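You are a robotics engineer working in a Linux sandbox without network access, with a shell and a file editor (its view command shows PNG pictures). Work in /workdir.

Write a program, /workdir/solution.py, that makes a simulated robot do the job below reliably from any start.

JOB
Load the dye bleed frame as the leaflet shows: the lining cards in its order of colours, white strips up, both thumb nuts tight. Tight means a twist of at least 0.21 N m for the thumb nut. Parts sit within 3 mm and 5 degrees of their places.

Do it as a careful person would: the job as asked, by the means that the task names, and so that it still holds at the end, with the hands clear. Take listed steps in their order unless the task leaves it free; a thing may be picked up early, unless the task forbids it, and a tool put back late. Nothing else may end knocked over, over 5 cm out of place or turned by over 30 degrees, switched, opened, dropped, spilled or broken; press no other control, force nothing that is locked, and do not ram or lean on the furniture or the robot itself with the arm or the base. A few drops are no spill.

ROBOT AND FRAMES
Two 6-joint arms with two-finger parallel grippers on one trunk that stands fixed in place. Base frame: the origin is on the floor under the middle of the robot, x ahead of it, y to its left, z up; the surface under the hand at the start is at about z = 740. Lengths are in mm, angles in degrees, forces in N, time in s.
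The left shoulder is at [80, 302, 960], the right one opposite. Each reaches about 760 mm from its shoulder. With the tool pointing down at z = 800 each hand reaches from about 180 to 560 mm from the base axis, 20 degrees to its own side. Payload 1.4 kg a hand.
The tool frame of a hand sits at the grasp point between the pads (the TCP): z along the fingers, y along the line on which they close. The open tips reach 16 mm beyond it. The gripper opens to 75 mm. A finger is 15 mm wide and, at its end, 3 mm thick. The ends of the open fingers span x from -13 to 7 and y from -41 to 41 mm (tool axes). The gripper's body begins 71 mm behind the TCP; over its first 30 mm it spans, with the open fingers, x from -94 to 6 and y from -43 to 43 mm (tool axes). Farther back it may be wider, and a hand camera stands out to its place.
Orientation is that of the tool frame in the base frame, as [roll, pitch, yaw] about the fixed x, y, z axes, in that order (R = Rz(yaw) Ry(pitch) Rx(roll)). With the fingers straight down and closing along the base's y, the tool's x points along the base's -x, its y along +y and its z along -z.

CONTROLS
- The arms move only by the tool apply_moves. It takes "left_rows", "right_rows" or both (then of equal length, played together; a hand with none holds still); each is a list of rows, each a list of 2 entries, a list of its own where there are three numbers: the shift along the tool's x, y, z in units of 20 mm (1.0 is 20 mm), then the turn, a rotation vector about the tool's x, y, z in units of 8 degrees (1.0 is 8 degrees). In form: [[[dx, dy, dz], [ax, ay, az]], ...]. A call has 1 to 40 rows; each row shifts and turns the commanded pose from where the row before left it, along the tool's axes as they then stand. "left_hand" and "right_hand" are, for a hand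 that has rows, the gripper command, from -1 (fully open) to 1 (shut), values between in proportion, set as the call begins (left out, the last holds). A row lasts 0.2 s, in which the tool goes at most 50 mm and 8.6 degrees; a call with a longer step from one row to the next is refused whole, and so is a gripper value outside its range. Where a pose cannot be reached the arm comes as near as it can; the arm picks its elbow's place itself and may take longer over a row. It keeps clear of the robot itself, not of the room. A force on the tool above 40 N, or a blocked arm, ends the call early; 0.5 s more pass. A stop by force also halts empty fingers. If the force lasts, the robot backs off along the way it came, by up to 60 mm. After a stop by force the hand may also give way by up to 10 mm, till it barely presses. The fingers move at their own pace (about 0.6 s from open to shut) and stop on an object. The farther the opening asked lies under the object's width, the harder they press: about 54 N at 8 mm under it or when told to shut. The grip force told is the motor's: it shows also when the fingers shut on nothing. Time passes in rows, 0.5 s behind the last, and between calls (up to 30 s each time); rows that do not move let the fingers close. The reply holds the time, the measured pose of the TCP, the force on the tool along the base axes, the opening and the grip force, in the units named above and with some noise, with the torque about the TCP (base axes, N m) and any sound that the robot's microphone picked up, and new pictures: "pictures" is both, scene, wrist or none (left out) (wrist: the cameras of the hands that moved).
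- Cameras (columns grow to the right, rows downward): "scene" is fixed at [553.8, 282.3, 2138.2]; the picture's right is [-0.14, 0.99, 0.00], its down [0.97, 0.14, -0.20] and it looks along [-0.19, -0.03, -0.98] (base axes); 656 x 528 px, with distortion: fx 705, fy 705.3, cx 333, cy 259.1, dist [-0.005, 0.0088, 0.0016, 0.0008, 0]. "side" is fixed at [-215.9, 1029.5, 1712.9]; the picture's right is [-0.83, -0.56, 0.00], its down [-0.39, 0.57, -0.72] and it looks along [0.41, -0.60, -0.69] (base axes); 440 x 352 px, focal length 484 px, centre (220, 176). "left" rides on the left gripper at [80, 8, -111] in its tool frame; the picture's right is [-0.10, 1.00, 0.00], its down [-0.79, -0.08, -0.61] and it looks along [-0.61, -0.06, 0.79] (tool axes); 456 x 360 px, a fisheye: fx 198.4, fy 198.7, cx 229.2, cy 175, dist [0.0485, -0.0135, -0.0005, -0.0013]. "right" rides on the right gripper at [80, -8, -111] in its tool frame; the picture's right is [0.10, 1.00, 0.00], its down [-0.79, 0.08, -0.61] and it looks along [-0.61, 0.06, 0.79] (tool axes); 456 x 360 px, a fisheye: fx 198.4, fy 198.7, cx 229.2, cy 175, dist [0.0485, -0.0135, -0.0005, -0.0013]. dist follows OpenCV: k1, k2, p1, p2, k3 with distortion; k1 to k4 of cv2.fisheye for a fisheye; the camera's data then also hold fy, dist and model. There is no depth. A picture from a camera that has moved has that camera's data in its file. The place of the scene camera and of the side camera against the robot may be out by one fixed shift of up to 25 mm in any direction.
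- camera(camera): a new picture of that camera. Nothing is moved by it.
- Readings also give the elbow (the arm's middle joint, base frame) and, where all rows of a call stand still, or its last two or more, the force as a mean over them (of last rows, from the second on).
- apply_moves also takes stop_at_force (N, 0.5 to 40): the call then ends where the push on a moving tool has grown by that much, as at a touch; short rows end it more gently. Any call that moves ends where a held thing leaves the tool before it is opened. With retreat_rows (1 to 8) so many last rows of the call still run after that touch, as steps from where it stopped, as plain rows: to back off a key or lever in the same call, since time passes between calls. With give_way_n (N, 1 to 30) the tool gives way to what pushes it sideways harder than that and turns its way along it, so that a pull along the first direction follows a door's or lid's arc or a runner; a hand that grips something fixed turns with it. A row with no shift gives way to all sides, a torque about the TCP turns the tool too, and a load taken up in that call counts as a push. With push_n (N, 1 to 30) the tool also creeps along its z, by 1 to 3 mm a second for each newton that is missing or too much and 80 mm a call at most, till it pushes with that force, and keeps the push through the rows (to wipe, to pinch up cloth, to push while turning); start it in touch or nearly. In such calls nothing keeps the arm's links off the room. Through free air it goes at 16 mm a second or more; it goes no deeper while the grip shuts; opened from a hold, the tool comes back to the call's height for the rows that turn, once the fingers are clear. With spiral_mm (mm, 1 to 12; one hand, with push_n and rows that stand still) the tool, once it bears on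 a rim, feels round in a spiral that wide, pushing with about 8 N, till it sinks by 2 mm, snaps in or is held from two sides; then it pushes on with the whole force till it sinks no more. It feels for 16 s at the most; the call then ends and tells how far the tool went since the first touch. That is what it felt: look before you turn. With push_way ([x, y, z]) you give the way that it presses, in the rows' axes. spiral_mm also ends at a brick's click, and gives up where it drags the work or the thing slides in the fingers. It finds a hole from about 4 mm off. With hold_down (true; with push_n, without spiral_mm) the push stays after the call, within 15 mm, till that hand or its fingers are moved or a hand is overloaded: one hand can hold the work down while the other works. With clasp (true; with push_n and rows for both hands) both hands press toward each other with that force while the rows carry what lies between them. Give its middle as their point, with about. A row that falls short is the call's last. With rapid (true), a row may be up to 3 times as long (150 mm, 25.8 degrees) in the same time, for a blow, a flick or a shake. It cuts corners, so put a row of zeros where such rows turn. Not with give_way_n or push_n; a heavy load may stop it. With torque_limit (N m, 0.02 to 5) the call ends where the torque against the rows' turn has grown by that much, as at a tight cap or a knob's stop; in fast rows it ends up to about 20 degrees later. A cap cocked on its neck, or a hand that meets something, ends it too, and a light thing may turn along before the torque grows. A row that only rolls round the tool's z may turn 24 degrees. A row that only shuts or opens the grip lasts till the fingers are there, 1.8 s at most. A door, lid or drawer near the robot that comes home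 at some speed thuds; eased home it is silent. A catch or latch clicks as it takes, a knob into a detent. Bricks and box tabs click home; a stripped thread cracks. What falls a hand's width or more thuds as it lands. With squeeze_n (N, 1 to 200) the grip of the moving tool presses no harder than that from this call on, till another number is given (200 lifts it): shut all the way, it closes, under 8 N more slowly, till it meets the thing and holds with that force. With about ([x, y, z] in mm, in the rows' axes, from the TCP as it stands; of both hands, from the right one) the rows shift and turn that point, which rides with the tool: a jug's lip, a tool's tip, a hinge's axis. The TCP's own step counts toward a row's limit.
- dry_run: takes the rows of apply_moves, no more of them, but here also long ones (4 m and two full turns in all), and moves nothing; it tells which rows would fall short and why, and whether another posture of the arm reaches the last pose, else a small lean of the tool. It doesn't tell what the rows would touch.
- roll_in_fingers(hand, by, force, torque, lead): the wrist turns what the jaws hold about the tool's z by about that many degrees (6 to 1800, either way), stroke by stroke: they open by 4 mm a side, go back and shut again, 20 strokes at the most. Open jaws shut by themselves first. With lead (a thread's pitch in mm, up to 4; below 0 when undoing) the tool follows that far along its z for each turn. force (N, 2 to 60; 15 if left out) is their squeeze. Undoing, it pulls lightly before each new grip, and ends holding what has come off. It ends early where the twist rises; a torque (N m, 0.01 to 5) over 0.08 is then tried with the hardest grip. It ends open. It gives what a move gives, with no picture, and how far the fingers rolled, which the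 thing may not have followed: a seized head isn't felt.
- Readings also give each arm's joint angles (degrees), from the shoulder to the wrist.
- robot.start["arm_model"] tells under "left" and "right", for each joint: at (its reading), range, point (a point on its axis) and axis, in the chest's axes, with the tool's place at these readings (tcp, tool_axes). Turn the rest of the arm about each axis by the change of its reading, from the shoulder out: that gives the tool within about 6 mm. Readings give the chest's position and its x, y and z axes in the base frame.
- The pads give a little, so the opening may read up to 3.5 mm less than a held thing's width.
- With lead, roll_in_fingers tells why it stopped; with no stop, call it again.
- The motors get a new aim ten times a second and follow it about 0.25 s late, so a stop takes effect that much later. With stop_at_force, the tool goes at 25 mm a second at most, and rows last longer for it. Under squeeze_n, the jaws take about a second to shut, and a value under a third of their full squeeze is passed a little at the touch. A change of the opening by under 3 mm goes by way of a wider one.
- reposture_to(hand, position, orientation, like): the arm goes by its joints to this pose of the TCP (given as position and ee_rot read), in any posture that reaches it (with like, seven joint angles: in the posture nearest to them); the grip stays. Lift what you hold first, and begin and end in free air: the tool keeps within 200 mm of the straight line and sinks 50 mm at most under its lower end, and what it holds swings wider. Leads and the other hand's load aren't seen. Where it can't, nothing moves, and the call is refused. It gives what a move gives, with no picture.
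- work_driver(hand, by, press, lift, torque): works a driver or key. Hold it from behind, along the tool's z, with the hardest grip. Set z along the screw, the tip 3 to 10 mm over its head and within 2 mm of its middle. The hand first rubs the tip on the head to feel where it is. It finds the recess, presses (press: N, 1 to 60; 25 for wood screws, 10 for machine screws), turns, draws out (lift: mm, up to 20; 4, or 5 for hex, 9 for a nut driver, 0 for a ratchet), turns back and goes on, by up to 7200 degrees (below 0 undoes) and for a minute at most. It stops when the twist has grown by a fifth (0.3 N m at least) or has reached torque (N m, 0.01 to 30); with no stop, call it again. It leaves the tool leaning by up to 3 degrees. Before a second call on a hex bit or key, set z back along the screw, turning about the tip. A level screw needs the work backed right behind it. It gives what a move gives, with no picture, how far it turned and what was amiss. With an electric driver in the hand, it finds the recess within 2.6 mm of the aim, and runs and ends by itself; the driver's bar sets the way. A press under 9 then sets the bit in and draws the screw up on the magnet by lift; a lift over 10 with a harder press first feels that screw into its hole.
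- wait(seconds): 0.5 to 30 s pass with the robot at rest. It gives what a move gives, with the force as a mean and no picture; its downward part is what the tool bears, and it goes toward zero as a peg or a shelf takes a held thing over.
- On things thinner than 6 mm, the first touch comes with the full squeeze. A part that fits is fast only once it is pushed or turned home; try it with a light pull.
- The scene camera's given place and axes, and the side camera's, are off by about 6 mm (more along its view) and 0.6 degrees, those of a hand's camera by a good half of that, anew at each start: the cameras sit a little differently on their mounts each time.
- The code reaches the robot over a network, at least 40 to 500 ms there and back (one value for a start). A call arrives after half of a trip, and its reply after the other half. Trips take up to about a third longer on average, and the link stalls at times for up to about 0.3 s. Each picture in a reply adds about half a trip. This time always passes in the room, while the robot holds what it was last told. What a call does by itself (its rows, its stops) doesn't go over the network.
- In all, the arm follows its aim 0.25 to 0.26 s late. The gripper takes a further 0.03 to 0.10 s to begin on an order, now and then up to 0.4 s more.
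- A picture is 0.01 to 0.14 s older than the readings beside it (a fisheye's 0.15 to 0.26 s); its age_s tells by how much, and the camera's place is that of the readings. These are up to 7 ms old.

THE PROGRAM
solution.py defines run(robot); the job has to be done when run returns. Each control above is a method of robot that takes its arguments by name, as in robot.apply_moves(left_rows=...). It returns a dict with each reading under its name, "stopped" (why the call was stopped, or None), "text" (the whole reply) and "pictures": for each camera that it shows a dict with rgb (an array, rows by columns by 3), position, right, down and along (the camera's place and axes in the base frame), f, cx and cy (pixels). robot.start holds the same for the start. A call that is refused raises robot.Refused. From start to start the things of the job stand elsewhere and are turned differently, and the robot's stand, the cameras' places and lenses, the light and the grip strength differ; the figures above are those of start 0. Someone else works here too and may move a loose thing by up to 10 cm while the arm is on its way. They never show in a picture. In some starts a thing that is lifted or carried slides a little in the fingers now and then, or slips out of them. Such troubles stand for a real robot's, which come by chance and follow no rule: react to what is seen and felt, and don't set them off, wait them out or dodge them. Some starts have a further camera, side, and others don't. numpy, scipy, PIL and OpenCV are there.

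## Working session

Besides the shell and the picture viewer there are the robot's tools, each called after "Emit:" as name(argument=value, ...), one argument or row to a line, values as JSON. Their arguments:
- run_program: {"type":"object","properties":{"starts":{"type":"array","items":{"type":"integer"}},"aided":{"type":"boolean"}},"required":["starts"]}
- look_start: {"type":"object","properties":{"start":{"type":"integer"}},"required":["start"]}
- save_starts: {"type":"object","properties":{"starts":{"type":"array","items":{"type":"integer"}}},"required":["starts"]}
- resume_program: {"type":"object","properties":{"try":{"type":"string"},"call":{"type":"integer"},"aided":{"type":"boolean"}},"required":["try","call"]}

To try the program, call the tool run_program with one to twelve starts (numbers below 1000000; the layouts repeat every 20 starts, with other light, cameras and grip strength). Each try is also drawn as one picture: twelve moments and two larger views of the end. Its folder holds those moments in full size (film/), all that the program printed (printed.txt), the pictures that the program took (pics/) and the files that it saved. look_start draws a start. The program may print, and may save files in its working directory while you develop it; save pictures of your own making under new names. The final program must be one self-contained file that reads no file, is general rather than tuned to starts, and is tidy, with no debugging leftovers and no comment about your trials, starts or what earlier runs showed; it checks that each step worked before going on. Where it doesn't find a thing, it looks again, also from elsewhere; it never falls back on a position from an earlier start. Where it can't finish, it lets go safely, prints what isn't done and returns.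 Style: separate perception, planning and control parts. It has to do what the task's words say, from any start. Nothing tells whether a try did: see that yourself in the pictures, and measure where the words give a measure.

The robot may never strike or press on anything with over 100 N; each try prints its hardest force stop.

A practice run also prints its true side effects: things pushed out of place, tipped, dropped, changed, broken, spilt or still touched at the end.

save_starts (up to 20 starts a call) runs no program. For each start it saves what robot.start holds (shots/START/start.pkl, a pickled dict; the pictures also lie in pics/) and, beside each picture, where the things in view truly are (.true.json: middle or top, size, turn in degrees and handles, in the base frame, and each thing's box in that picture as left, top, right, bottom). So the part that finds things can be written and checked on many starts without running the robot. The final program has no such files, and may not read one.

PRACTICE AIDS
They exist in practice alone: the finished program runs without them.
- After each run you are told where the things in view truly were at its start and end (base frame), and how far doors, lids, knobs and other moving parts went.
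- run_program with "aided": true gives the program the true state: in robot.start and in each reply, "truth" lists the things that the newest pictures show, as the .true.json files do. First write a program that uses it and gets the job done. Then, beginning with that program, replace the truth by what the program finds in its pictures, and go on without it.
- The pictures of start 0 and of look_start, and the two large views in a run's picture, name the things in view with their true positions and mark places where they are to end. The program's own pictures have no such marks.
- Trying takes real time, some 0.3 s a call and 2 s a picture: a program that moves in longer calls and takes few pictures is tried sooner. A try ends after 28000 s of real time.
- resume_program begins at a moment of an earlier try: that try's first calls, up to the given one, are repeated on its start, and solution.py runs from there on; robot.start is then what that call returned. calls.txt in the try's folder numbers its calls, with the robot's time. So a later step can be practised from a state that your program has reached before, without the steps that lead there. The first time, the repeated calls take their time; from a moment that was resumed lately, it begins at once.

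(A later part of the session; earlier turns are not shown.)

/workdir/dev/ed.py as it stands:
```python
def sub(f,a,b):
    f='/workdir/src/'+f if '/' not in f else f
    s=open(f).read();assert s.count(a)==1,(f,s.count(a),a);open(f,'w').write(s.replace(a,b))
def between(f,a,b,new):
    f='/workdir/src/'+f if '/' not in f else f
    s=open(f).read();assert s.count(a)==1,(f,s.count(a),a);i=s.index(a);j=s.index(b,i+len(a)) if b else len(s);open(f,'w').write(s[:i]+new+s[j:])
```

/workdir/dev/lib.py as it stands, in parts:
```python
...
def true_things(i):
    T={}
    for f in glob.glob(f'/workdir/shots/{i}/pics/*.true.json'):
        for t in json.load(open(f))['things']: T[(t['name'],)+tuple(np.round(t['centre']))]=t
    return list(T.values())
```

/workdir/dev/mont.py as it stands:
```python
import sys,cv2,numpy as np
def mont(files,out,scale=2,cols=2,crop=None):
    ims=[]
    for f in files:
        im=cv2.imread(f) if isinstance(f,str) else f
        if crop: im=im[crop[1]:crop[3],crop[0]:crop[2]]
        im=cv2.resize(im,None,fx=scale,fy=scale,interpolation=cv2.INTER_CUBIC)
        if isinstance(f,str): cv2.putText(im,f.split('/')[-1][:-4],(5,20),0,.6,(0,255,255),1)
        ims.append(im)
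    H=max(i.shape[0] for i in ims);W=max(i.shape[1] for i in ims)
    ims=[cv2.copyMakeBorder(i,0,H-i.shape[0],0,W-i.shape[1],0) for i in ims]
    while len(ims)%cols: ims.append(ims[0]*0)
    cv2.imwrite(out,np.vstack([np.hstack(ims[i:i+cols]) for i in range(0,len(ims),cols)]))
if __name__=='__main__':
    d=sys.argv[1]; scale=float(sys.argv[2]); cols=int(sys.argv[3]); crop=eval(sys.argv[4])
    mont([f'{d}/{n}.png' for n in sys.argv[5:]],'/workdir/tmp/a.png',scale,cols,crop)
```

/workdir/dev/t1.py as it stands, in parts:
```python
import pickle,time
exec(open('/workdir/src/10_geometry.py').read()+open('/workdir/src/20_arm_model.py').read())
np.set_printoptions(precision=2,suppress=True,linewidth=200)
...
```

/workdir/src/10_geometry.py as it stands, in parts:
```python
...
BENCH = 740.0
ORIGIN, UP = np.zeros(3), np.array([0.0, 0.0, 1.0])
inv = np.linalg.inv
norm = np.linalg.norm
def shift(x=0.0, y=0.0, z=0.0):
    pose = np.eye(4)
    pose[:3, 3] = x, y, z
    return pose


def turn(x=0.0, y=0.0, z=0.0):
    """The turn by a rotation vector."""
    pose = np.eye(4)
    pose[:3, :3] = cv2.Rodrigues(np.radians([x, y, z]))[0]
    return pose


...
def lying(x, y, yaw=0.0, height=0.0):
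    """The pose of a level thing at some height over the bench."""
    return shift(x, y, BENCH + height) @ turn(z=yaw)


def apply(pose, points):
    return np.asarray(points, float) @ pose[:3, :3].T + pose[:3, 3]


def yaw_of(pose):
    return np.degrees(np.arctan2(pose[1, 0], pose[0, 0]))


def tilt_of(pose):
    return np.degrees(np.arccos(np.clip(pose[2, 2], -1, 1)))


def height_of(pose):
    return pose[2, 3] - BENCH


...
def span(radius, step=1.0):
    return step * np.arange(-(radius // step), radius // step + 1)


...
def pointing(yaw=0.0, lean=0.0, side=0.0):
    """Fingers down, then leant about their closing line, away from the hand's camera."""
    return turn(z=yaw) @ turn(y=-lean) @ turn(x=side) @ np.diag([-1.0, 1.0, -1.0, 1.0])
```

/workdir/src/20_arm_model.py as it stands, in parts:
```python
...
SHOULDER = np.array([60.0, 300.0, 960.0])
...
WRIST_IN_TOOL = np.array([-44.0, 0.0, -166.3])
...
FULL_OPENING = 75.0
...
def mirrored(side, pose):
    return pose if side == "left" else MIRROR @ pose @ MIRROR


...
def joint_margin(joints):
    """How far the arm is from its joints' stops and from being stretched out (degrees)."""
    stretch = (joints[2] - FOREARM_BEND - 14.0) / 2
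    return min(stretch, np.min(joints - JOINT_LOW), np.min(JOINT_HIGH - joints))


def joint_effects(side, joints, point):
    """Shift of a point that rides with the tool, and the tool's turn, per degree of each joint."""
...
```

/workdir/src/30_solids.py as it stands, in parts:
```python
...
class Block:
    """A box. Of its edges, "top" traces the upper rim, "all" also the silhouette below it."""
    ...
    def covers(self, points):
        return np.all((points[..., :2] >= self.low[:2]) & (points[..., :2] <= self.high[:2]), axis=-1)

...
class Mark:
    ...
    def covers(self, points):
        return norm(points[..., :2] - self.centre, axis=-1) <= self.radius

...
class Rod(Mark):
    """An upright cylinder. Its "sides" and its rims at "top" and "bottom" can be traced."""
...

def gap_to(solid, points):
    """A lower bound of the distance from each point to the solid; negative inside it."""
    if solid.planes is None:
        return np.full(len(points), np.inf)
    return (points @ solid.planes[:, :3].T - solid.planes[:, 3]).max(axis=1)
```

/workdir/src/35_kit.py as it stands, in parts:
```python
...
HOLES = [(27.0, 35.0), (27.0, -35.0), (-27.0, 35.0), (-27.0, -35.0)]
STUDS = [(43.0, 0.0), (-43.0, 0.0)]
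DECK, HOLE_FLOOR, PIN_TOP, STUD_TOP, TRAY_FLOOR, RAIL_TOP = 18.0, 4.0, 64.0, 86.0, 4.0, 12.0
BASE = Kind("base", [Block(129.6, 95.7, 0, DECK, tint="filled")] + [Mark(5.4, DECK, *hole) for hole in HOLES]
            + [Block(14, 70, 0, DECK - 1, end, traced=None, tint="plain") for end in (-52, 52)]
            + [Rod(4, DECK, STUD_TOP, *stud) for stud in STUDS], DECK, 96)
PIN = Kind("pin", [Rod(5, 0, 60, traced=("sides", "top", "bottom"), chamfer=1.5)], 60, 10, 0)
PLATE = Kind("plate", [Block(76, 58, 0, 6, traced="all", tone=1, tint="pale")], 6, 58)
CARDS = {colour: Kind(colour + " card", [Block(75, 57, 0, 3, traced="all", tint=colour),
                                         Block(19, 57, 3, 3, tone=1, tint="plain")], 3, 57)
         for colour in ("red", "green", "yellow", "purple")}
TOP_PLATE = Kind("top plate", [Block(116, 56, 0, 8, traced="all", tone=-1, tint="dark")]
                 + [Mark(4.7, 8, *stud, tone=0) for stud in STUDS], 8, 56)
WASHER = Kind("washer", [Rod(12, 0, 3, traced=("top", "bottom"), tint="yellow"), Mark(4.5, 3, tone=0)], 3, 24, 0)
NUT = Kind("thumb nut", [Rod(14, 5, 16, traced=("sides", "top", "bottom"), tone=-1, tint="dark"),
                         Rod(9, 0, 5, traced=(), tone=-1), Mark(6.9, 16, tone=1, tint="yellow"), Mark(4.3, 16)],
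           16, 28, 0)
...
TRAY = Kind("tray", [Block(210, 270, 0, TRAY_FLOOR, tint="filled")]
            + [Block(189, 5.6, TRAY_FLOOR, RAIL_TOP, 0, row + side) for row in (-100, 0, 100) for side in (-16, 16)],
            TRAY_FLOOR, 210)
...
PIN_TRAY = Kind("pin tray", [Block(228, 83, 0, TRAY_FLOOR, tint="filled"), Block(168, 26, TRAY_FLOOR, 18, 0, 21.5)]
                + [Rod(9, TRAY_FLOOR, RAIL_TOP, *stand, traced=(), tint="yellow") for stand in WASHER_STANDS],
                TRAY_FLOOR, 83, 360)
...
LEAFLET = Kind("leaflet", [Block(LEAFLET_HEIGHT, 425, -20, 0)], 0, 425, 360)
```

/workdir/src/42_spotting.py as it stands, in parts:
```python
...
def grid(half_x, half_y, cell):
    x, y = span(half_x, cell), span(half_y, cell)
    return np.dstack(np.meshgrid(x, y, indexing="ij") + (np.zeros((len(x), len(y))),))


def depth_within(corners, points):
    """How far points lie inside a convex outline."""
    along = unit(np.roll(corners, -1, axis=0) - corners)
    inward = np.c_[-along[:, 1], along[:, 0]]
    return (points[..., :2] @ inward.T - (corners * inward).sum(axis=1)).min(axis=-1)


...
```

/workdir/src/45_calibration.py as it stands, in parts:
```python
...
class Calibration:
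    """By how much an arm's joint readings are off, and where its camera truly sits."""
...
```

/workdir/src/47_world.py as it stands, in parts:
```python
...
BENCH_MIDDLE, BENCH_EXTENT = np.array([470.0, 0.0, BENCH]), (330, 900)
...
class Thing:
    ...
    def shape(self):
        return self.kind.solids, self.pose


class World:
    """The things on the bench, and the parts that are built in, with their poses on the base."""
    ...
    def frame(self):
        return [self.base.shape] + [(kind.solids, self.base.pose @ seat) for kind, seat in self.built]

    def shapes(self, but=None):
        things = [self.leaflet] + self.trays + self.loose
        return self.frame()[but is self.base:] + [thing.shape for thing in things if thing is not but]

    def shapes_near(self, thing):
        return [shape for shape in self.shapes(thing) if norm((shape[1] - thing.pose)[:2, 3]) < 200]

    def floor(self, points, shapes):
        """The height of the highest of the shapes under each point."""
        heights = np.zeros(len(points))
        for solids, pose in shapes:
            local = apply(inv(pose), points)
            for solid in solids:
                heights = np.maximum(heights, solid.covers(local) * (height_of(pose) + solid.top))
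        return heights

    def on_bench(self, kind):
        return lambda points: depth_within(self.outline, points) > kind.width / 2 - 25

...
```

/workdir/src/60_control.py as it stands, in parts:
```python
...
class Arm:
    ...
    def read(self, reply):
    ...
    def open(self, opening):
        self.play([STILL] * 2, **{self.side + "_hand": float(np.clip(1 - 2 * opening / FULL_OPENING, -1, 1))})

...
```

```bash
cd /workdir && cat > src/50_planning.py <<'E'
# ======================================================================================
# Planning: grips, placements, viewpoints and routes that are within reach and clear of things.
# Options are compared by their cost; an option that cannot be done costs infinitely much.
# ======================================================================================

LEAST_MARGIN, LEAST_GAP, ROUTE_GAP = 1.5, 1.0, 15.0
FINGERTIP = 15.7
LEANS = np.arange(0.0, 41.0, 5.0)
PARKED = np.array([-85.0, -5.0, 100.0, 75.0, 90.0, 0.0])
SURROUNDINGS = [([Block(1500, 4000, BENCH - 30, BENCH, x=950), Block(256, 874, 783, 848, x=51)]
                 + [Rod(45, 848, 1020, SHOULDER[0], sign * SHOULDER[1]) for sign in (1, -1)], np.eye(4))]


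class Handling:
    """How a kind of part is gripped: the fingertips' height over its underside, the squeeze, and
    the most that it may be tilted sideways while it is put in."""

    def __init__(self, tips, most_tilt=0.0, squeeze=200.0):
        self.tips, self.most_tilt, self.squeeze = tips, most_tilt, squeeze


HANDLING = {PIN: Handling(47.0), PLATE: Handling(-1.5, 10.0), TOP_PLATE: Handling(0.0, 8.0), WASHER: Handling(-2.5),
            NUT: Handling(6.5), **{card: Handling(-3.0, 10.0, squeeze=8.0) for card in CARDS.values()}}


class Slot:
    """A part's place on the base, and the heights at which its underside passes into something."""

    def __init__(self, kind, place, height, gates):
        self.kind, self.seat, self.gates = kind, shift(*place, height), gates


def assembly(colours):
    """The slots in the order in which the leaflet fills them."""
    slots, height = [Slot(PIN, hole, HOLE_FLOOR, [DECK]) for hole in HOLES], DECK
    for kind in [layer for colour in colours for layer in (PLATE, CARDS[colour])] + [PLATE]:
        slots.append(Slot(kind, (0, 0), height, [STUD_TOP, PIN_TOP]))
        height += kind.face
    for kind, places in ((TOP_PLATE, [(0, 0)]), (WASHER, STUDS), (NUT, STUDS)):
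        slots += [Slot(kind, place, height, [STUD_TOP]) for place in places]
        height += kind.face
    return slots


@functools.lru_cache
def hand_spheres(opening):
    """The hand as rows (x, y, z, radius) in the tool frame."""
    levels = [-71.0, -49.0, -30.0, -15.6, -7.0, 12.8, FINGERTIP]
    back, front, thick = [-94, -68.6, -42.7, -29.4, -21.5, -5.3, -4.6], [9, 9, 8.7, 8.5, 8.2, 7.5, 5.8], [25, 20, 12, 6.3, 5.4, 3, 3]
    finger = []
    for z in np.r_[FINGERTIP:-40:-3.5, -45:-71:-6]:
        xs, ys = (np.linspace(start, end, int((end - start) / (4 if z > -40 else 8)) + 2) for start, end in (
            (np.interp(z, levels, back), np.interp(z, levels, front)), (0.0, np.interp(z, levels, thick))))
        finger += [(x, opening / 2 + y, z, 0) for x in xs for y in ys if x in xs[[0, -1]] or y in ys[[0, -1]]]
    body = [(x, y, -85, 14) for x in range(-84, 0, 16) for y in span(32, 16)]
    wrist = [(WRIST_IN_TOOL[0], 0, z, 38) for z in range(-120, -260, -25)]
    camera = [(x, 0, -122, 14) for x in range(0, 70, 14)] + [(86, 0, -116, 22)]
    return np.vstack([finger, np.multiply(finger, [1, -1, 1, 1]), body, wrist, camera])


def part_spheres(kind):
    body = kind.solids[0]
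    if kind.is_round:
        return np.array([(0, 0, z, body.radius) for z in np.linspace(min(body.radius, kind.face / 2), kind.face, 8)])
    return np.c_[grid(*body.high[:2], 7.0).reshape(-1, 3) + kind.face / 2 * UP][:, [0, 1, 2, 2]]


def moved_spheres(pose, spheres):
    return np.c_[apply(pose, spheres[:, :3]), spheres[:, 3]]


def fingertips(opening):
    return np.array([(x, sign * (opening / 2 + 1.5), FINGERTIP) for x in (5.8, -4.6) for sign in (1, -1)])


def opening_for(kind):
    return min(FULL_OPENING, kind.width + 15)


class Obstacles:
    """The solids of some shapes and of the robot's surroundings, in the base frame."""

    def __init__(self, shapes):
        solids = [(solid, pose) for group, pose in SURROUNDINGS + shapes for solid in group if solid.planes is not None]
        corners = [apply(pose, solid.corners()) for solid, pose in solids]
        self.low, self.high = np.array([c.min(axis=0) for c in corners]), np.array([c.max(axis=0) for c in corners])
        self.planes = [(solid.planes * [1, 1, 1, -1]) @ inv(pose) for solid, pose in solids]

    def gap(self, spheres, pose, above=-np.inf, enough=25.0):
        """The least distance from the spheres to the solids that reach above some height."""
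        points, radii = apply(pose, spheres[:, :3]).T.copy(), spheres[:, 3]
        low, high = (points - radii).min(axis=1) - enough, (points + radii).max(axis=1) + enough
        near = np.all((self.low < high) & (self.high > low), axis=1) & (self.high[:, 2] > above)
        return min([enough] + [((self.planes[index][:, :3] @ points + self.planes[index][:, 3:]).max(axis=0) - radii).min()
                               for index in np.flatnonzero(near)])


def strain(arm, poses):
    """The cost of working near the ends of the arm's reach."""
    margin = min(joint_margin(arm.calibration.joints(pose)) for pose in poses)
    return 4 / margin if margin > LEAST_MARGIN else np.inf


def tightness(obstacles, tool, opening, doubt=0.0):
    """The cost of bringing the hand near to things, other than those beneath its fingertips."""
    gap = obstacles.gap(hand_spheres(opening), tool, apply(tool, fingertips(opening))[:, 2].min() + 0.6) - doubt
    return 5 / gap if gap > LEAST_GAP else np.inf


def cheapest(options, further, patience=np.inf):
    """The best of (cost, option) pairs; `further` gives an option's remaining cost and its plan."""
    best = np.inf, None
    for cost, option in sorted(options, key=lambda pair: pair[0]):
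        if cost >= best[0] or patience <= 0:
            break
        more, plan = further(*option)
        patience -= more < np.inf
        if cost + more < best[0]:
            best = cost + more, plan
    return best


def yaws_for(kind):
    return np.arange(0.0, 360.0, kind.period or 15.0)


def grip_on(kind, lean, offset=0.0, side=0.0):
    """The tool's pose in the frame of a part that it grips."""
    attitude = pointing(0, lean, side)
    tips = apply(attitude, fingertips(kind.width))[:, 2]
    middle = apply(attitude, [1 + 0.07 * lean, 0, FINGERTIP - 3])
    return shift(offset - middle[0], -middle[1], HANDLING[kind].tips - max(tips[::2].min(), tips[1::2].min())) @ attitude


class Grasp:
    """A way to pick a thing up: the turn of its frame, and the tool's pose in the turned frame."""

    def __init__(self, yaw, grip):
        self.yaw, self.grip = yaw, grip

    def tool(self, thing, world):
        """The tool's pose, and by how much it had to be raised to keep the fingertips off the floor."""
        tool = thing.pose @ turn(z=self.yaw) @ self.grip
        tips = apply(tool, np.vstack([fingertips(thing.kind.width), fingertips(opening_for(thing.kind))]))
        under = [shape for shape in world.shapes_near(thing) if shape[0] is not LEAFLET.solids]
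        floor = world.floor(tips, under, height_of(thing.pose) + 2)
        rise = max(0.0, np.max(BENCH + floor - tips[:, 2]))
        return shift(z=rise) @ tool, rise


def plan_grasp(arm, thing, world, onward):
    """The best grasp, given the `onward` cost of a part's pose in the tool frame: (cost, grasp)."""
    kind, obstacles = thing.kind, Obstacles(world.shapes(but=thing))
    offsets, sides = ([0.0], [0.0]) if kind.is_round else (span(8, 8), span(12, 2))
    options = []
    for lean, offset in itertools.product(LEANS, offsets):
        cost = onward(inv(grip_on(kind, lean, offset))) + (abs(lean - 12) / 22) ** 3 + abs(offset) / 30
        for side in sides if cost < np.inf else []:
            grip = grip_on(kind, lean, offset, side)
            for yaw in yaws_for(kind):
                tool = thing.pose @ turn(z=yaw) @ grip
                options.append((cost + abs(side) / 4 + strain(arm, [tool, shift(z=22) @ tool]), (Grasp(yaw, grip),)))

    def further(grasp):
        tool, rise = grasp.tool(thing, world)
        overlap = kind.face - HANDLING[kind].tips - rise
        return (3 / overlap if overlap > 2.2 else np.inf) + tightness(obstacles, tool, opening_for(kind)), grasp

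    return cheapest(options, further)


class Placement:
    """A way to put a held part in: its attitude on the seat, and the height of its release."""

    def __init__(self, attitude, drop):
        self.attitude, self.drop = attitude, drop


def plan_placement(arm, kind, held, seat, rise, obstacles):
    """The best placement of a part that comes down to its seat from `rise` mm above."""
    most, options = HANDLING[kind].most_tilt, []
    lowest = np.vstack([apply(inv(held), fingertips(kind.width))] + [solid.corners() for solid in kind.solids])
    for yaw, side in itertools.product(yaws_for(kind), span(most, 2)):
        attitude = turn(z=yaw) @ turn(x=side)
        tool, drop = seat @ attitude @ inv(held), 0.5 - apply(attitude, lowest)[:, 2].min()
        cost = abs(side) / (most + 1) * 3 + strain(arm, [shift(z=drop) @ tool, shift(z=rise + drop) @ tool])
        options.append((cost, (attitude, tool, drop)))

    def further(attitude, tool, least):
        return cheapest([(0.15 * extra, (least + extra,)) for extra in (0, 2, 4, 6, 8, 11)],
                        lambda drop: (tightness(obstacles, shift(z=drop) @ tool, kind.width + 8), Placement(attitude, drop)))

    return cheapest(options, further)


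def placing_cost(arm, slot, world):
    """The cost of filling a slot, as a function of the part's pose in the tool frame."""
    seat, obstacles, known = world.base.pose @ slot.seat, Obstacles(world.shapes()), {}

    def cost(held):
        key = held.round(3).tobytes()
        if key not in known:
            known[key] = plan_placement(arm, slot.kind, held, seat, slot.gates[0] + 6 - slot.seat[2, 3], obstacles)[0]
        return known[key]

    return cost


def plan_rest(arm, kind, held, world, taker=None, onward=None):
    """A free place on the bench for a held part, from which `taker` can go on with it: (cost, (seat, placement))."""
    obstacles, body, options = Obstacles(world.shapes()), part_spheres(kind), []
    shoulders = [mirrored(one.side, shift(*SHOULDER))[:2, 3] for one in (arm, taker or arm)]
    for point in (BENCH_MIDDLE + grid(*BENCH_EXTENT, 20.0)).reshape(-1, 3):
        far = norm(point[:2] - shoulders, axis=1)
        if far.max() < 600 and depth_within(world.outline, point) > kind.solids[0].reach + 12:
            room = obstacles.gap(np.array([[0, 0, 2, kind.width / 2]]), shift(*point), BENCH + 1, 40.0)
            for yaw in np.arange(0.0, 180.0, 180.0 if kind.is_round else 22.5) if room > 10 else []:
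                options.append((np.sum(((far - 330) / 150) ** 2) + 25 / room, (shift(*point) @ turn(z=yaw),)))

    def further(seat):
        room = obstacles.gap(body, seat, BENCH + 1)
        cost, placement = plan_placement(arm, kind, held, seat, 15, obstacles) if room > 8 else (np.inf, None)
        if taker and cost < np.inf:
            cost += plan_grasp(taker, Thing(kind, seat), world, onward)[0]
        return cost + 10 / max(room, 1), (seat, placement)

    return cheapest(options, further, patience=12)


def viewpoint(arm, target, yaw, lean, distance, obstacles):
    """Joint angles for a look at a point, tipped outward as far as reach requires; or None."""
    outward = target[:2] - mirrored(arm.side, shift(*SHOULDER))[:2, 3]
    facing = shift(*target) @ turn(z=np.degrees(np.arctan2(outward[1], outward[0])))
    for tip in range(0, 55, 5):
        tool = facing @ turn(y=-tip) @ pointing(yaw, lean) @ shift(-10, 0, -distance)
        joints = arm.calibration.joints(tool)
        if joint_margin(joints) > 2 * LEAST_MARGIN and obstacles.gap(hand_spheres(FULL_OPENING), tool) > 20:
            return joints
    return None


def raised(arm, joints, rise):
    """Joint angles that lift the tool: straight up if it reaches there, else by the shoulder."""
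    tool = arm.calibration.tool(joints)
    upright = arm.calibration.joints(shift(z=rise) @ tool)
    if joint_margin(upright) > min(LEAST_MARGIN, joint_margin(joints)) - 1e-3:
        return upright
    return joints + np.eye(6)[1] * rise / joint_effects(arm.side, joints, tool[:3, 3])[2, 1]


def plan_route(arm, goal, spheres, obstacles):
    """Joint angles, one for each row, that lead to the goal at the lowest level that is clear."""
    ends = [arm.joints, goal]
    tools = [arm.calibration.tool(joints) for joints in ends]
    heights = [np.min(apply(tool, spheres[:, :3])[:, 2] - spheres[:, 3]) - BENCH for tool in tools]
    gaps = np.array([obstacles.gap(spheres, tool) for tool in tools])
    best_slack, best = -np.inf, None
    for level in (0, 40, 65, 90, 115, 145, 190, 250):
        first, last = (raised(arm, joints, max(0.0, level - height)) for joints, height in zip(ends, heights))
        path, slack = [], np.inf
        for start, end in ((ends[0], first), (first, last), (last, goal)):
            length = norm((arm.calibration.tool(end) - arm.calibration.tool(start))[:3, 3])
            path += list(np.linspace(start, end, int(np.ceil(max(length / 28, np.abs(end - start).max() / 5.5) - 0.01)) + 1)[1:])
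        for joints in path[:-1]:
            tool = arm.calibration.tool(joints)
            wanted = np.min(gaps - 1.5 + 0.15 * norm([(tool - end)[:3, 3] for end in tools], axis=1))
            slack = min(slack, obstacles.gap(spheres, tool) - min(ROUTE_GAP, wanted))
            if slack < best_slack:
                break
        if slack > best_slack:
            best_slack, best = slack, path or [goal]
        if slack >= 0:
            break
    return best


def plan_stroke(arm, axis, held, yaw):
    """The widest range of turns about a stud, around `yaw`, through which the held nut can be led."""
    ends = []
    for way in (5.0, -5.0):
        end = yaw
        while abs(end - yaw) < 240 and strain(arm, [axis @ turn(z=end + way) @ inv(held)]) < 4 / (2 * LEAST_MARGIN):
            end += way
        ends.append(end)
    return ends


def plan_turning(arm, axis):
    """The grip that turns a nut farthest in a stroke: the nut's pose in the tool frame, and the stroke."""
    options = []
    for lean in LEANS:
        held = inv(grip_on(NUT, lean))
        middle = min(yaws_for(NUT), key=lambda yaw: strain(arm, [axis @ turn(z=yaw) @ inv(held)]))
        start, end = plan_stroke(arm, axis, held, middle)
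        options.append((min(start - end, 200.0) - lean, held, start, end))
    return max(options, key=lambda option: option[0])[1:]


E
python3 - <<'E'
exec(open('/workdir/dev/ed.py').read())
between('30_solids.py','def gap_to',None,'')
sub('10_geometry.py','''    """Fingers down, then leant about their closing line, away from the hand's camera."""
    return turn(z=yaw) @ turn(y=-lean) @ turn(x=side) @''','''    """Fingers down, leant about their closing line away from the hand's camera, and tilted sideways."""
    return turn(z=yaw) @ turn(x=side) @ turn(y=-lean) @''')
between('47_world.py','    def floor(self','    def on_bench','''    def floor(self, points, shapes, below=np.inf):
        """The height of the highest of the shapes under each point."""
        heights = np.zeros(len(points))
        for solids, pose in shapes:
            local = apply(inv(pose), points)
            for solid in solids:
                if height_of(pose) + solid.top < below:
                    heights = np.maximum(heights, solid.covers(local) * (height_of(pose) + solid.top))
        return heights

''')
sub('50_planning.py','''        under = [shape for shape in world.shapes_near(thing) if shape[0] is not LEAFLET.solids]
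        floor = world.floor(tips, under, height_of(thing.pose) + 2)
''','''        floor = world.floor(tips, world.shapes_near(thing), height_of(thing.pose) + 2)
''')
E
cat > dev/plan1.py <<'E'
exec(open('/workdir/dev/lib.py').read())
class FA:
    def __init__(s,side): s.side=side;s.calibration=Calibration(side);s.joints=PARKED
Ws=pickle.load(open('tmp/worlds.pkl','rb'))
KN={k.name:k for k in [BASE,PIN,PLATE,TOP_PLATE,WASHER,NUT,TRAY,PIN_TRAY,LEAFLET]+list(CARDS.values())}
def true_world(i):
    W=World();S,W.outline=Ws[i];D={}
    for t in true_things(i)+true_things(i+20): D.setdefault(t['name'],{})[tuple(t['centre'])]=lying(*t['centre'][:2],t['yaw'],t['foot_top_z'][0]-740)
    D={k:list(v.values()) for k,v in D.items()}
    W.base=Thing(BASE,D['frame base'][0]);d=(W.base.pose-S[1][1])[:3,3];W.outline=W.outline+d[:2]
    W.leaflet=Thing(LEAFLET,shift(*d)@S[0][1])
    pins=np.array([p[:3,3] for p in D['guide pin']]).mean(0);y=yaw_of(D['guide pin'][0])
    W.trays=[Thing(PIN_TRAY,lying(*pins[:2],y)@shift(y=-21.5))]
    cards=[D[c+' lining card'][0] for c in CARDS];T=lying(*np.mean([c[:2,3] for c in cards],0),yaw_of(cards[0]))@shift(y=50);W.trays.append(Thing(TRAY,T))
    m=np.mean([c[:2,3] for c in D['acrylic plate']],0);W.trays.append(Thing(TRAY,lying(*m,yaw_of(D['acrylic plate'][0]))@shift(-11,20)))
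    W.loose=[Thing(CARDS[c],p) for c,p in zip(CARDS,cards)]+[Thing(TOP_PLATE,T@shift(0,100,12))]+[Thing(PLATE,p) for p in D['acrylic plate']]+[Thing(WASHER,p) for p in D['brass washer']]+[Thing(PIN,p) for p in D['guide pin']]
    N=[shift(*d)@p for n,p in S if n=='thumb nut'];d2=(W.base.pose-Ws[i+20][0][1][1])[:3,3]
    N+=[q for q in [shift(*d2)@p for n,p in Ws[i+20][0] if n=='thumb nut'] if all(norm(q[:2,3]-p[:2,3])>30 for p in N)]
    W.loose+=[Thing(NUT,p) for p in N[:2]]
    return W
def desc(g):
    R=g.grip;side=np.degrees(np.arcsin(R[2,1]));return 'l%.0f s%.0f'%(np.degrees(np.arcsin(R[0,2])),side)
if __name__=='__main__':
  for i in map(int,sys.argv[1:]):
    W=true_world(i);arms=[FA('left'),FA('right')]
    if W.base.pose[1,3]<0: arms.reverse()
    a,b=arms;out=[];t0=time.time()
    for slot in assembly(list(CARDS)):
        K=slot.kind;C=[t for t in W.loose if t.kind is K]
        if not C: out.append('none');continue
        on=placing_cost(a,slot,W);C.sort(key=lambda t:norm(t.pose[:2,3]-mirrored(a.side,shift(*SHOULDER))[:2,3]));t=C[0]
        c,g=plan_grasp(a,t,W,on);s=K.name[:3]
        if c>7:
            s+='(%.0f)'%c;opts=[(plan_grasp(x,t,W,lambda h:0),x) for x in arms];(c1,g1),x=min(opts,key=lambda o:o[0][0])
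            if g1 is None: s+=' UNREACHABLE %s'%t.pose[:2,3]
            else:
                H=inv(g1.tool(t,W)[0])@t.pose@turn(z=g1.yaw);W.loose.remove(t);c2,pl=plan_rest(x,K,H,W,a,on);W.loose.append(t)
                s+=' RELAY %s %.1f %s %.1f %s'%(x.side[0],c1,desc(g1),c2,pl and pl[0][:2,3])
                if pl: c,g=plan_grasp(a,Thing(K,pl[0]),W,on)
        if g:
            cp,p=plan_placement(a,K,inv(g.grip),W.base.pose@slot.seat,slot.gates[0]+6-slot.seat[2,3],Obstacles(W.shapes()))
            s+=' %.1f %s'%(c,desc(g))+(' t%.0f d%.0f'%(tilt_of(p.attitude),p.drop) if p else ' NOPLACE')
        if K is NUT: h,s0,s1=plan_turning(a,W.base.pose@slot.seat@shift(z=8));s+=' stroke %.0f l%.0f'%(s0-s1,180-tilt_of(h))
        W.loose.remove(t);W.built.append((K,slot.seat));out.append(s)
    print(i,'%.0fs'%(time.time()-t0),' | '.join(out),flush=True)
E
(python3 dev/plan1.py 0 1 4 6 7 > tmp/o1.txt 2>&1 &) ; python3 dev/plan1.py 9 16 18 19 12 > tmp/o2.txt 2>&1; sleep 5; cat tmp/o1.txt tmp/o2.txt
```

```text
0 5s pin 1.0 l5 s0 t0 d0 | pin 1.0 l5 s0 t0 d0 | pin 0.9 l10 s0 t0 d0 | pin 0.9 l5 s0 t0 d0 | pla 3.6 l20 s0 t0 d8 | red 3.1 l20 s0 t0 d3 | pla 2.4 l20 s0 t0 d2 | gre 2.0 l20 s0 t0 d3 | pla 1.8 l20 s0 t0 d2 | yel 1.7 l20 s0 t0 d3 | pla 1.6 l20 s0 t0 d2 | pur 1.6 l20 s0 t0 d3 | pla 2.1 l20 s0 t0 d2 | top 2.3 l30 s0 t0 d0 | was 1.8 l15 s0 t0 d3 | was 1.7 l15 s0 t0 d3 | thu 1.2 l15 s0 t0 d0 stroke 230 l5 | thu 1.3 l15 s0 t0 d0 stroke 235 l0
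1 7s pin 1.5 l15 s0 t0 d0 | pin 1.3 l20 s0 t0 d0 | pin 1.1 l20 s0 t0 d0 | pin 1.9 l25 s0 t0 d0 | pla 3.8 l20 s0 t0 d8 | red(10) RELAY r 1.0 l15 s0 8.3 [390. 100.] 3.4 l20 s0 t0 d3 | pla 2.6 l20 s0 t0 d2 | gre 2.2 l20 s0 t0 d3 | pla 2.1 l20 s0 t0 d2 | yel 3.5 l25 s2 t0 d6 | pla 2.1 l20 s0 t0 d2 | pur 2.0 l20 s0 t0 d3 | pla 6.2 l25 s-8 t2 d9 | top(inf) RELAY r 4.1 l35 s-6 6.7 [410. 100.] 1.9 l20 s0 t0 d0 | was 1.8 l15 s0 t0 d3 | was 2.0 l20 s0 t0 d3 | thu 1.4 l20 s0 t0 d0 stroke 230 l5 | thu 2.2 l30 s0 t0 d0 stroke 160 l20
4 4s pin 1.9 l30 s0 t0 d0 | pin 1.3 l25 s0 t0 d0 | pin 1.5 l25 s0 t0 d0 | pin 1.2 l20 s0 t0 d0 | pla 5.1 l20 s0 t4 d10 | red(inf) RELAY r 1.0 l15 s0 inf None | pla 4.0 l25 s0 t0 d8 | gre 3.2 l25 s0 t0 d3 | pla 2.7 l25 s0 t0 d2 | yel 3.3 l30 s0 t0 d3 | pla 2.3 l25 s0 t0 d2 | pur 2.5 l30 s0 t0 d3 | pla 4.1 l25 s6 t0 d8 | top(inf) RELAY r 3.3 l30 s-6 15.0 [550.  40.] 2.9 l25 s0 t0 d0 | was 2.3 l30 s0 t0 d3 | was 1.8 l20 s0 t0 d3 | thu 1.8 l30 s0 t0 d0 stroke 115 l40 | none
6 6s pin 1.7 l20 s0 t0 d0 | pin 1.1 l15 s0 t0 d0 | pin 1.5 l10 s0 t0 d0 | pin 0.9 l5 s0 t0 d0 | pla 3.6 l20 s0 t0 d8 | red(inf) RELAY r 1.1 l15 s0 6.1 [350.   0.] 3.2 l20 s0 t0 d3 | pla 3.0 l20 s0 t0 d2 | gre 2.1 l20 s0 t0 d3 | pla 1.9 l20 s0 t0 d2 | yel 3.9 l30 s2 t0 d6 | pla 1.6 l20 s0 t0 d2 | pur 2.5 l30 s0 t0 d3 | pla 2.1 l20 s0 t0 d2 | top(inf) UNREACHABLE [635. -82.] | was 1.8 l20 s0 t0 d3 | was 1.7 l20 s0 t0 d3 | thu 1.2 l20 s0 t0 d0 stroke 225 l10 | thu 1.2 l10 s0 t0 d0 stroke 240 l0
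7 4s pin 1.2 l20 s0 t0 d0 | pin 2.2 l30 s0 t0 d0 | pin 1.2 l20 s0 t0 d0 | pin 2.0 l25 s0 t0 d0 | pla 6.4 l20 s0 t10 d11 | red(9) RELAY r 1.0 l15 s0 inf None 8.8 l35 s2 t10 d19 | pla 5.7 l20 s0 t8 d6 | gre 4.7 l20 s0 t8 d8 | pla 4.8 l20 s0 t8 d6 | yel 4.7 l20 s0 t8 d8 | pla 4.8 l20 s0 t8 d6 | pur 4.4 l20 s0 t8 d8 | pla 4.4 l20 s0 t8 d6 | top(inf) RELAY r 3.0 l30 s-4 inf None | was 2.0 l25 s0 t0 d3 | was 2.0 l25 s0 t0 d3 | thu 1.5 l25 s0 t0 d0 stroke 135 l35 | thu 1.4 l25 s0 t0 d0 stroke 140 l35
9 4s pin 1.2 l20 s0 t0 d0 | pin 2.0 l25 s0 t0 d0 | pin 1.2 l20 s0 t0 d0 | pin 2.3 l30 s0 t0 d0 | pla 6.2 l20 s0 t8 d8 | red(9) RELAY r 1.0 l15 s0 inf None 8.8 l35 s4 t2 d15 | pla 5.2 l20 s0 t8 d6 | gre 4.7 l20 s0 t8 d8 | pla 4.8 l20 s0 t8 d6 | yel 4.6 l20 s0 t8 d8 | pla 4.5 l20 s0 t8 d6 | pur 4.5 l20 s0 t8 d8 | pla(inf) UNREACHABLE [632. 484.] | top(inf) RELAY r 4.0 l30 s-8 inf None | was 2.0 l25 s0 t0 d3 | was 2.1 l25 s0 t0 d3 | thu 1.4 l25 s0 t0 d0 stroke 135 l30 | thu 1.7 l25 s0 t0 d0 stroke 125 l35
16 6s pin 1.1 l15 s0 t0 d0 | pin 1.4 l20 s0 t0 d0 | pin 1.1 l20 s0 t0 d0 | pin 1.4 l20 s0 t0 d0 | pla 4.2 l20 s0 t0 d8 | red(inf) RELAY r 0.9 l15 s0 13.2 [490.  40.] 4.4 l20 s0 t0 d3 | pla 3.1 l20 s0 t0 d2 | gre 2.7 l20 s0 t0 d3 | pla 2.5 l20 s0 t0 d2 | yel 3.6 l25 s0 t0 d3 | pla 2.4 l20 s0 t0 d2 | pur 3.0 l25 s0 t0 d3 | pla 4.0 l25 s-4 t0 d6 | top(inf) RELAY r 1.6 l25 s0 11.6 [530.  20.] 3.1 l20 s0 t0 d0 | was 1.8 l20 s0 t0 d3 | was 1.8 l20 s0 t0 d3 | thu 1.2 l20 s0 t0 d0 stroke 225 l10 | thu 1.3 l20 s0 t0 d0 stroke 225 l10
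18 5s pin 1.0 l10 s0 t0 d0 | pin 1.0 l15 s0 t0 d0 | pin 1.0 l10 s0 t0 d0 | pin 1.0 l15 s0 t0 d0 | pla 3.5 l20 s0 t0 d8 | red 2.8 l20 s0 t0 d3 | pla 2.4 l20 s0 t0 d2 | gre 2.0 l20 s0 t0 d3 | pla 1.8 l20 s0 t0 d2 | yel 1.7 l20 s0 t0 d3 | pla 1.7 l20 s0 t0 d2 | pur 1.6 l20 s0 t0 d3 | pla 1.9 l15 s0 t0 d2 | top 1.5 l20 s0 t0 d0 | was 1.8 l15 s0 t0 d3 | was 1.8 l15 s0 t0 d3 | thu 1.1 l15 s0 t0 d0 stroke 235 l0 | thu 1.1 l15 s0 t0 d0 stroke 240 l0
19 5s pin 1.0 l5 s0 t0 d0 | pin 1.1 l15 s0 t0 d0 | pin 1.2 l20 s0 t0 d0 | pin 1.3 l25 s0 t0 d0 | pla 3.6 l20 s0 t0 d8 | red(inf) RELAY r 1.0 l15 s0 6.2 [390.  60.] 3.3 l20 s0 t0 d3 | pla 2.5 l20 s0 t0 d2 | gre 2.2 l20 s0 t0 d3 | pla 2.3 l20 s0 t0 d2 | yel 3.7 l30 s2 t0 d6 | pla 1.8 l20 s0 t0 d2 | pur 3.1 l35 s0 t0 d4 | pla 4.3 l20 s-8 t0 d10 | top(inf) UNREACHABLE [ 625.13 -103.04] | was 1.7 l15 s0 t0 d3 | was 2.0 l25 s0 t0 d3 | thu 1.2 l20 s0 t0 d0 stroke 235 l0 | thu 2.2 l30 s0 t0 d0 stroke 135 l35
12 6s pin 1.2 l20 s0 t0 d0 | pin 1.4 l25 s0 t0 d0 | pin 1.1 l15 s0 t0 d0 | pin 1.2 l20 s0 t0 d0 | pla 3.7 l20 s0 t0 d8 | red 5.1 l35 s0 t0 d10 | pla 2.6 l20 s0 t0 d2 | gre 2.2 l20 s0 t0 d3 | pla 2.0 l20 s0 t0 d2 | yel 2.3 l20 s0 t0 d3 | pla 1.8 l20 s0 t0 d2 | pur 1.8 l20 s0 t0 d3 | pla 3.5 l25 s-4 t0 d6 | top(8) RELAY r 3.3 l30 s-6 6.6 [ 350. -200.] 2.2 l30 s0 t0 d0 | was 1.9 l20 s0 t0 d3 | was 1.7 l15 s0 t0 d3 | thu 1.3 l20 s0 t0 d0 stroke 150 l25 | thu 1.2 l20 s0 t0 d0 stroke 230 l5
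```

```bash
cd /workdir && cat > dev/plan2.py <<'E'
__name__='x';exec(open('/workdir/dev/plan1.py').read())
for i,K in((6,TOP_PLATE),(19,TOP_PLATE),(9,PLATE),(1,PLATE),(9,TOP_PLATE),(7,PLATE)):
    W=true_world(i);a=FA('right' if K is TOP_PLATE else 'left');sh=mirrored(a.side,shift(*SHOULDER))[:2,3]
    t=max([t for t in W.loose if t.kind is K],key=lambda t:norm(t.pose[:2,3]-sh));ob=Obstacles(W.shapes(but=t));print(i,K.name,t.pose[:2,3],yaw_of(t.pose),norm(t.pose[:2,3]-sh))
    for off in(0,12,24):
        line_=[]
        for lean in(-30,-20,-10,0,20,30,40,45):
            best=None
            for side in sorted(span(24,1),key=abs):
                for yaw in(0,180):
                    for o in{off,-off}:
                        T=t.pose@turn(z=yaw)@grip_on(K,lean,o,side)
                        if strain(a,[T,shift(z=15)@T])<np.inf and best is None: best=(side,ob.gap(hand_spheres(70),T,770))
            line_.append('l%d:%s'%(lean,'%d(%.0f)'%best if best else '-'))
        print('  off',off,' '.join(line_))
E
python3 dev/plan2.py
```

```text
6 top plate [635. -82.] -90.0 614.9382082778724
  off 0 l-30:13(25) l-20:14(25) l-10:15(25) l0:18(25) l20:-18(25) l30:-15(25) l40:-12(25) l45:-12(25)
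  off 12 l-30:13(25) l-20:13(25) l-10:15(25) l0:17(25) l20:-17(25) l30:-14(25) l40:-12(25) l45:-11(25)
  off 24 l-30:13(25) l-20:13(25) l-10:14(25) l0:16(25) l20:-16(25) l30:-13(25) l40:-12(25) l45:-11(25)
19 top plate [ 625.13 -103.04] -86.0 598.4745053641558
  off 0 l-30:13(25) l-20:13(25) l-10:13(25) l0:15(25) l20:-14(25) l30:-13(25) l40:-11(25) l45:-11(25)
  off 12 l-30:13(25) l-20:13(25) l-10:13(25) l0:14(25) l20:-14(25) l30:-12(25) l40:-11(25) l45:-11(25)
  off 24 l-30:13(25) l-20:12(25) l-10:13(25) l0:13(25) l20:-13(25) l30:-12(25) l40:-11(25) l45:-11(25)
9 plate [632. 484.] -72.0 600.8660416432268
  off 0 l-30:- l-20:-22(25) l-10:-19(25) l0:-17(25) l20:-17(25) l30:-18(25) l40:-21(25) l45:-23(24)
  off 12 l-30:- l-20:-22(25) l-10:-19(25) l0:-17(25) l20:-17(25) l30:-18(25) l40:-20(25) l45:-22(25)
  off 24 l-30:- l-20:-21(25) l-10:-18(25) l0:-17(25) l20:-17(25) l30:-18(25) l40:-20(25) l45:21(25)
1 plate [598. 483.] -95.0 568.2719419432918
  off 0 l-30:0(-6) l-20:0(-2) l-10:3(6) l0:6(21) l20:-6(8) l30:-3(15) l40:0(23) l45:0(25)
  off 12 l-30:0(-6) l-20:0(-6) l-10:2(-4) l0:5(9) l20:-5(10) l30:-2(22) l40:0(18) l45:0(18)
  off 24 l-30:0(-5) l-20:0(-6) l-10:2(-6) l0:5(3) l20:-5(17) l30:-1(14) l40:0(5) l45:0(18)
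9 top plate [590.41 -58.77] -88.0 582.6899666810531
  off 0 l-30:3(25) l-20:5(25) l-10:7(25) l0:10(25) l20:-10(25) l30:-7(25) l40:-4(25) l45:-3(25)
  off 12 l-30:3(25) l-20:4(25) l-10:6(25) l0:9(25) l20:-9(25) l30:-6(25) l40:-3(25) l45:-2(25)
  off 24 l-30:3(25) l-20:4(25) l-10:6(25) l0:8(25) l20:-8(25) l30:-5(25) l40:-3(25) l45:-2(25)
7 plate [609. 482.] -102.0 578.3813620786894
  off 0 l-30:0(19) l-20:0(25) l-10:3(25) l0:-21(25) l20:-8(25) l30:-3(20) l40:0(13) l45:0(12)
  off 12 l-30:0(9) l-20:0(25) l-10:2(25) l0:7(25) l20:-7(25) l30:-2(14) l40:0(20) l45:0(18)
  off 24 l-30:0(5) l-20:0(13) l-10:1(25) l0:5(25) l20:-5(20) l30:-1(8) l40:0(25) l45:0(25)
```

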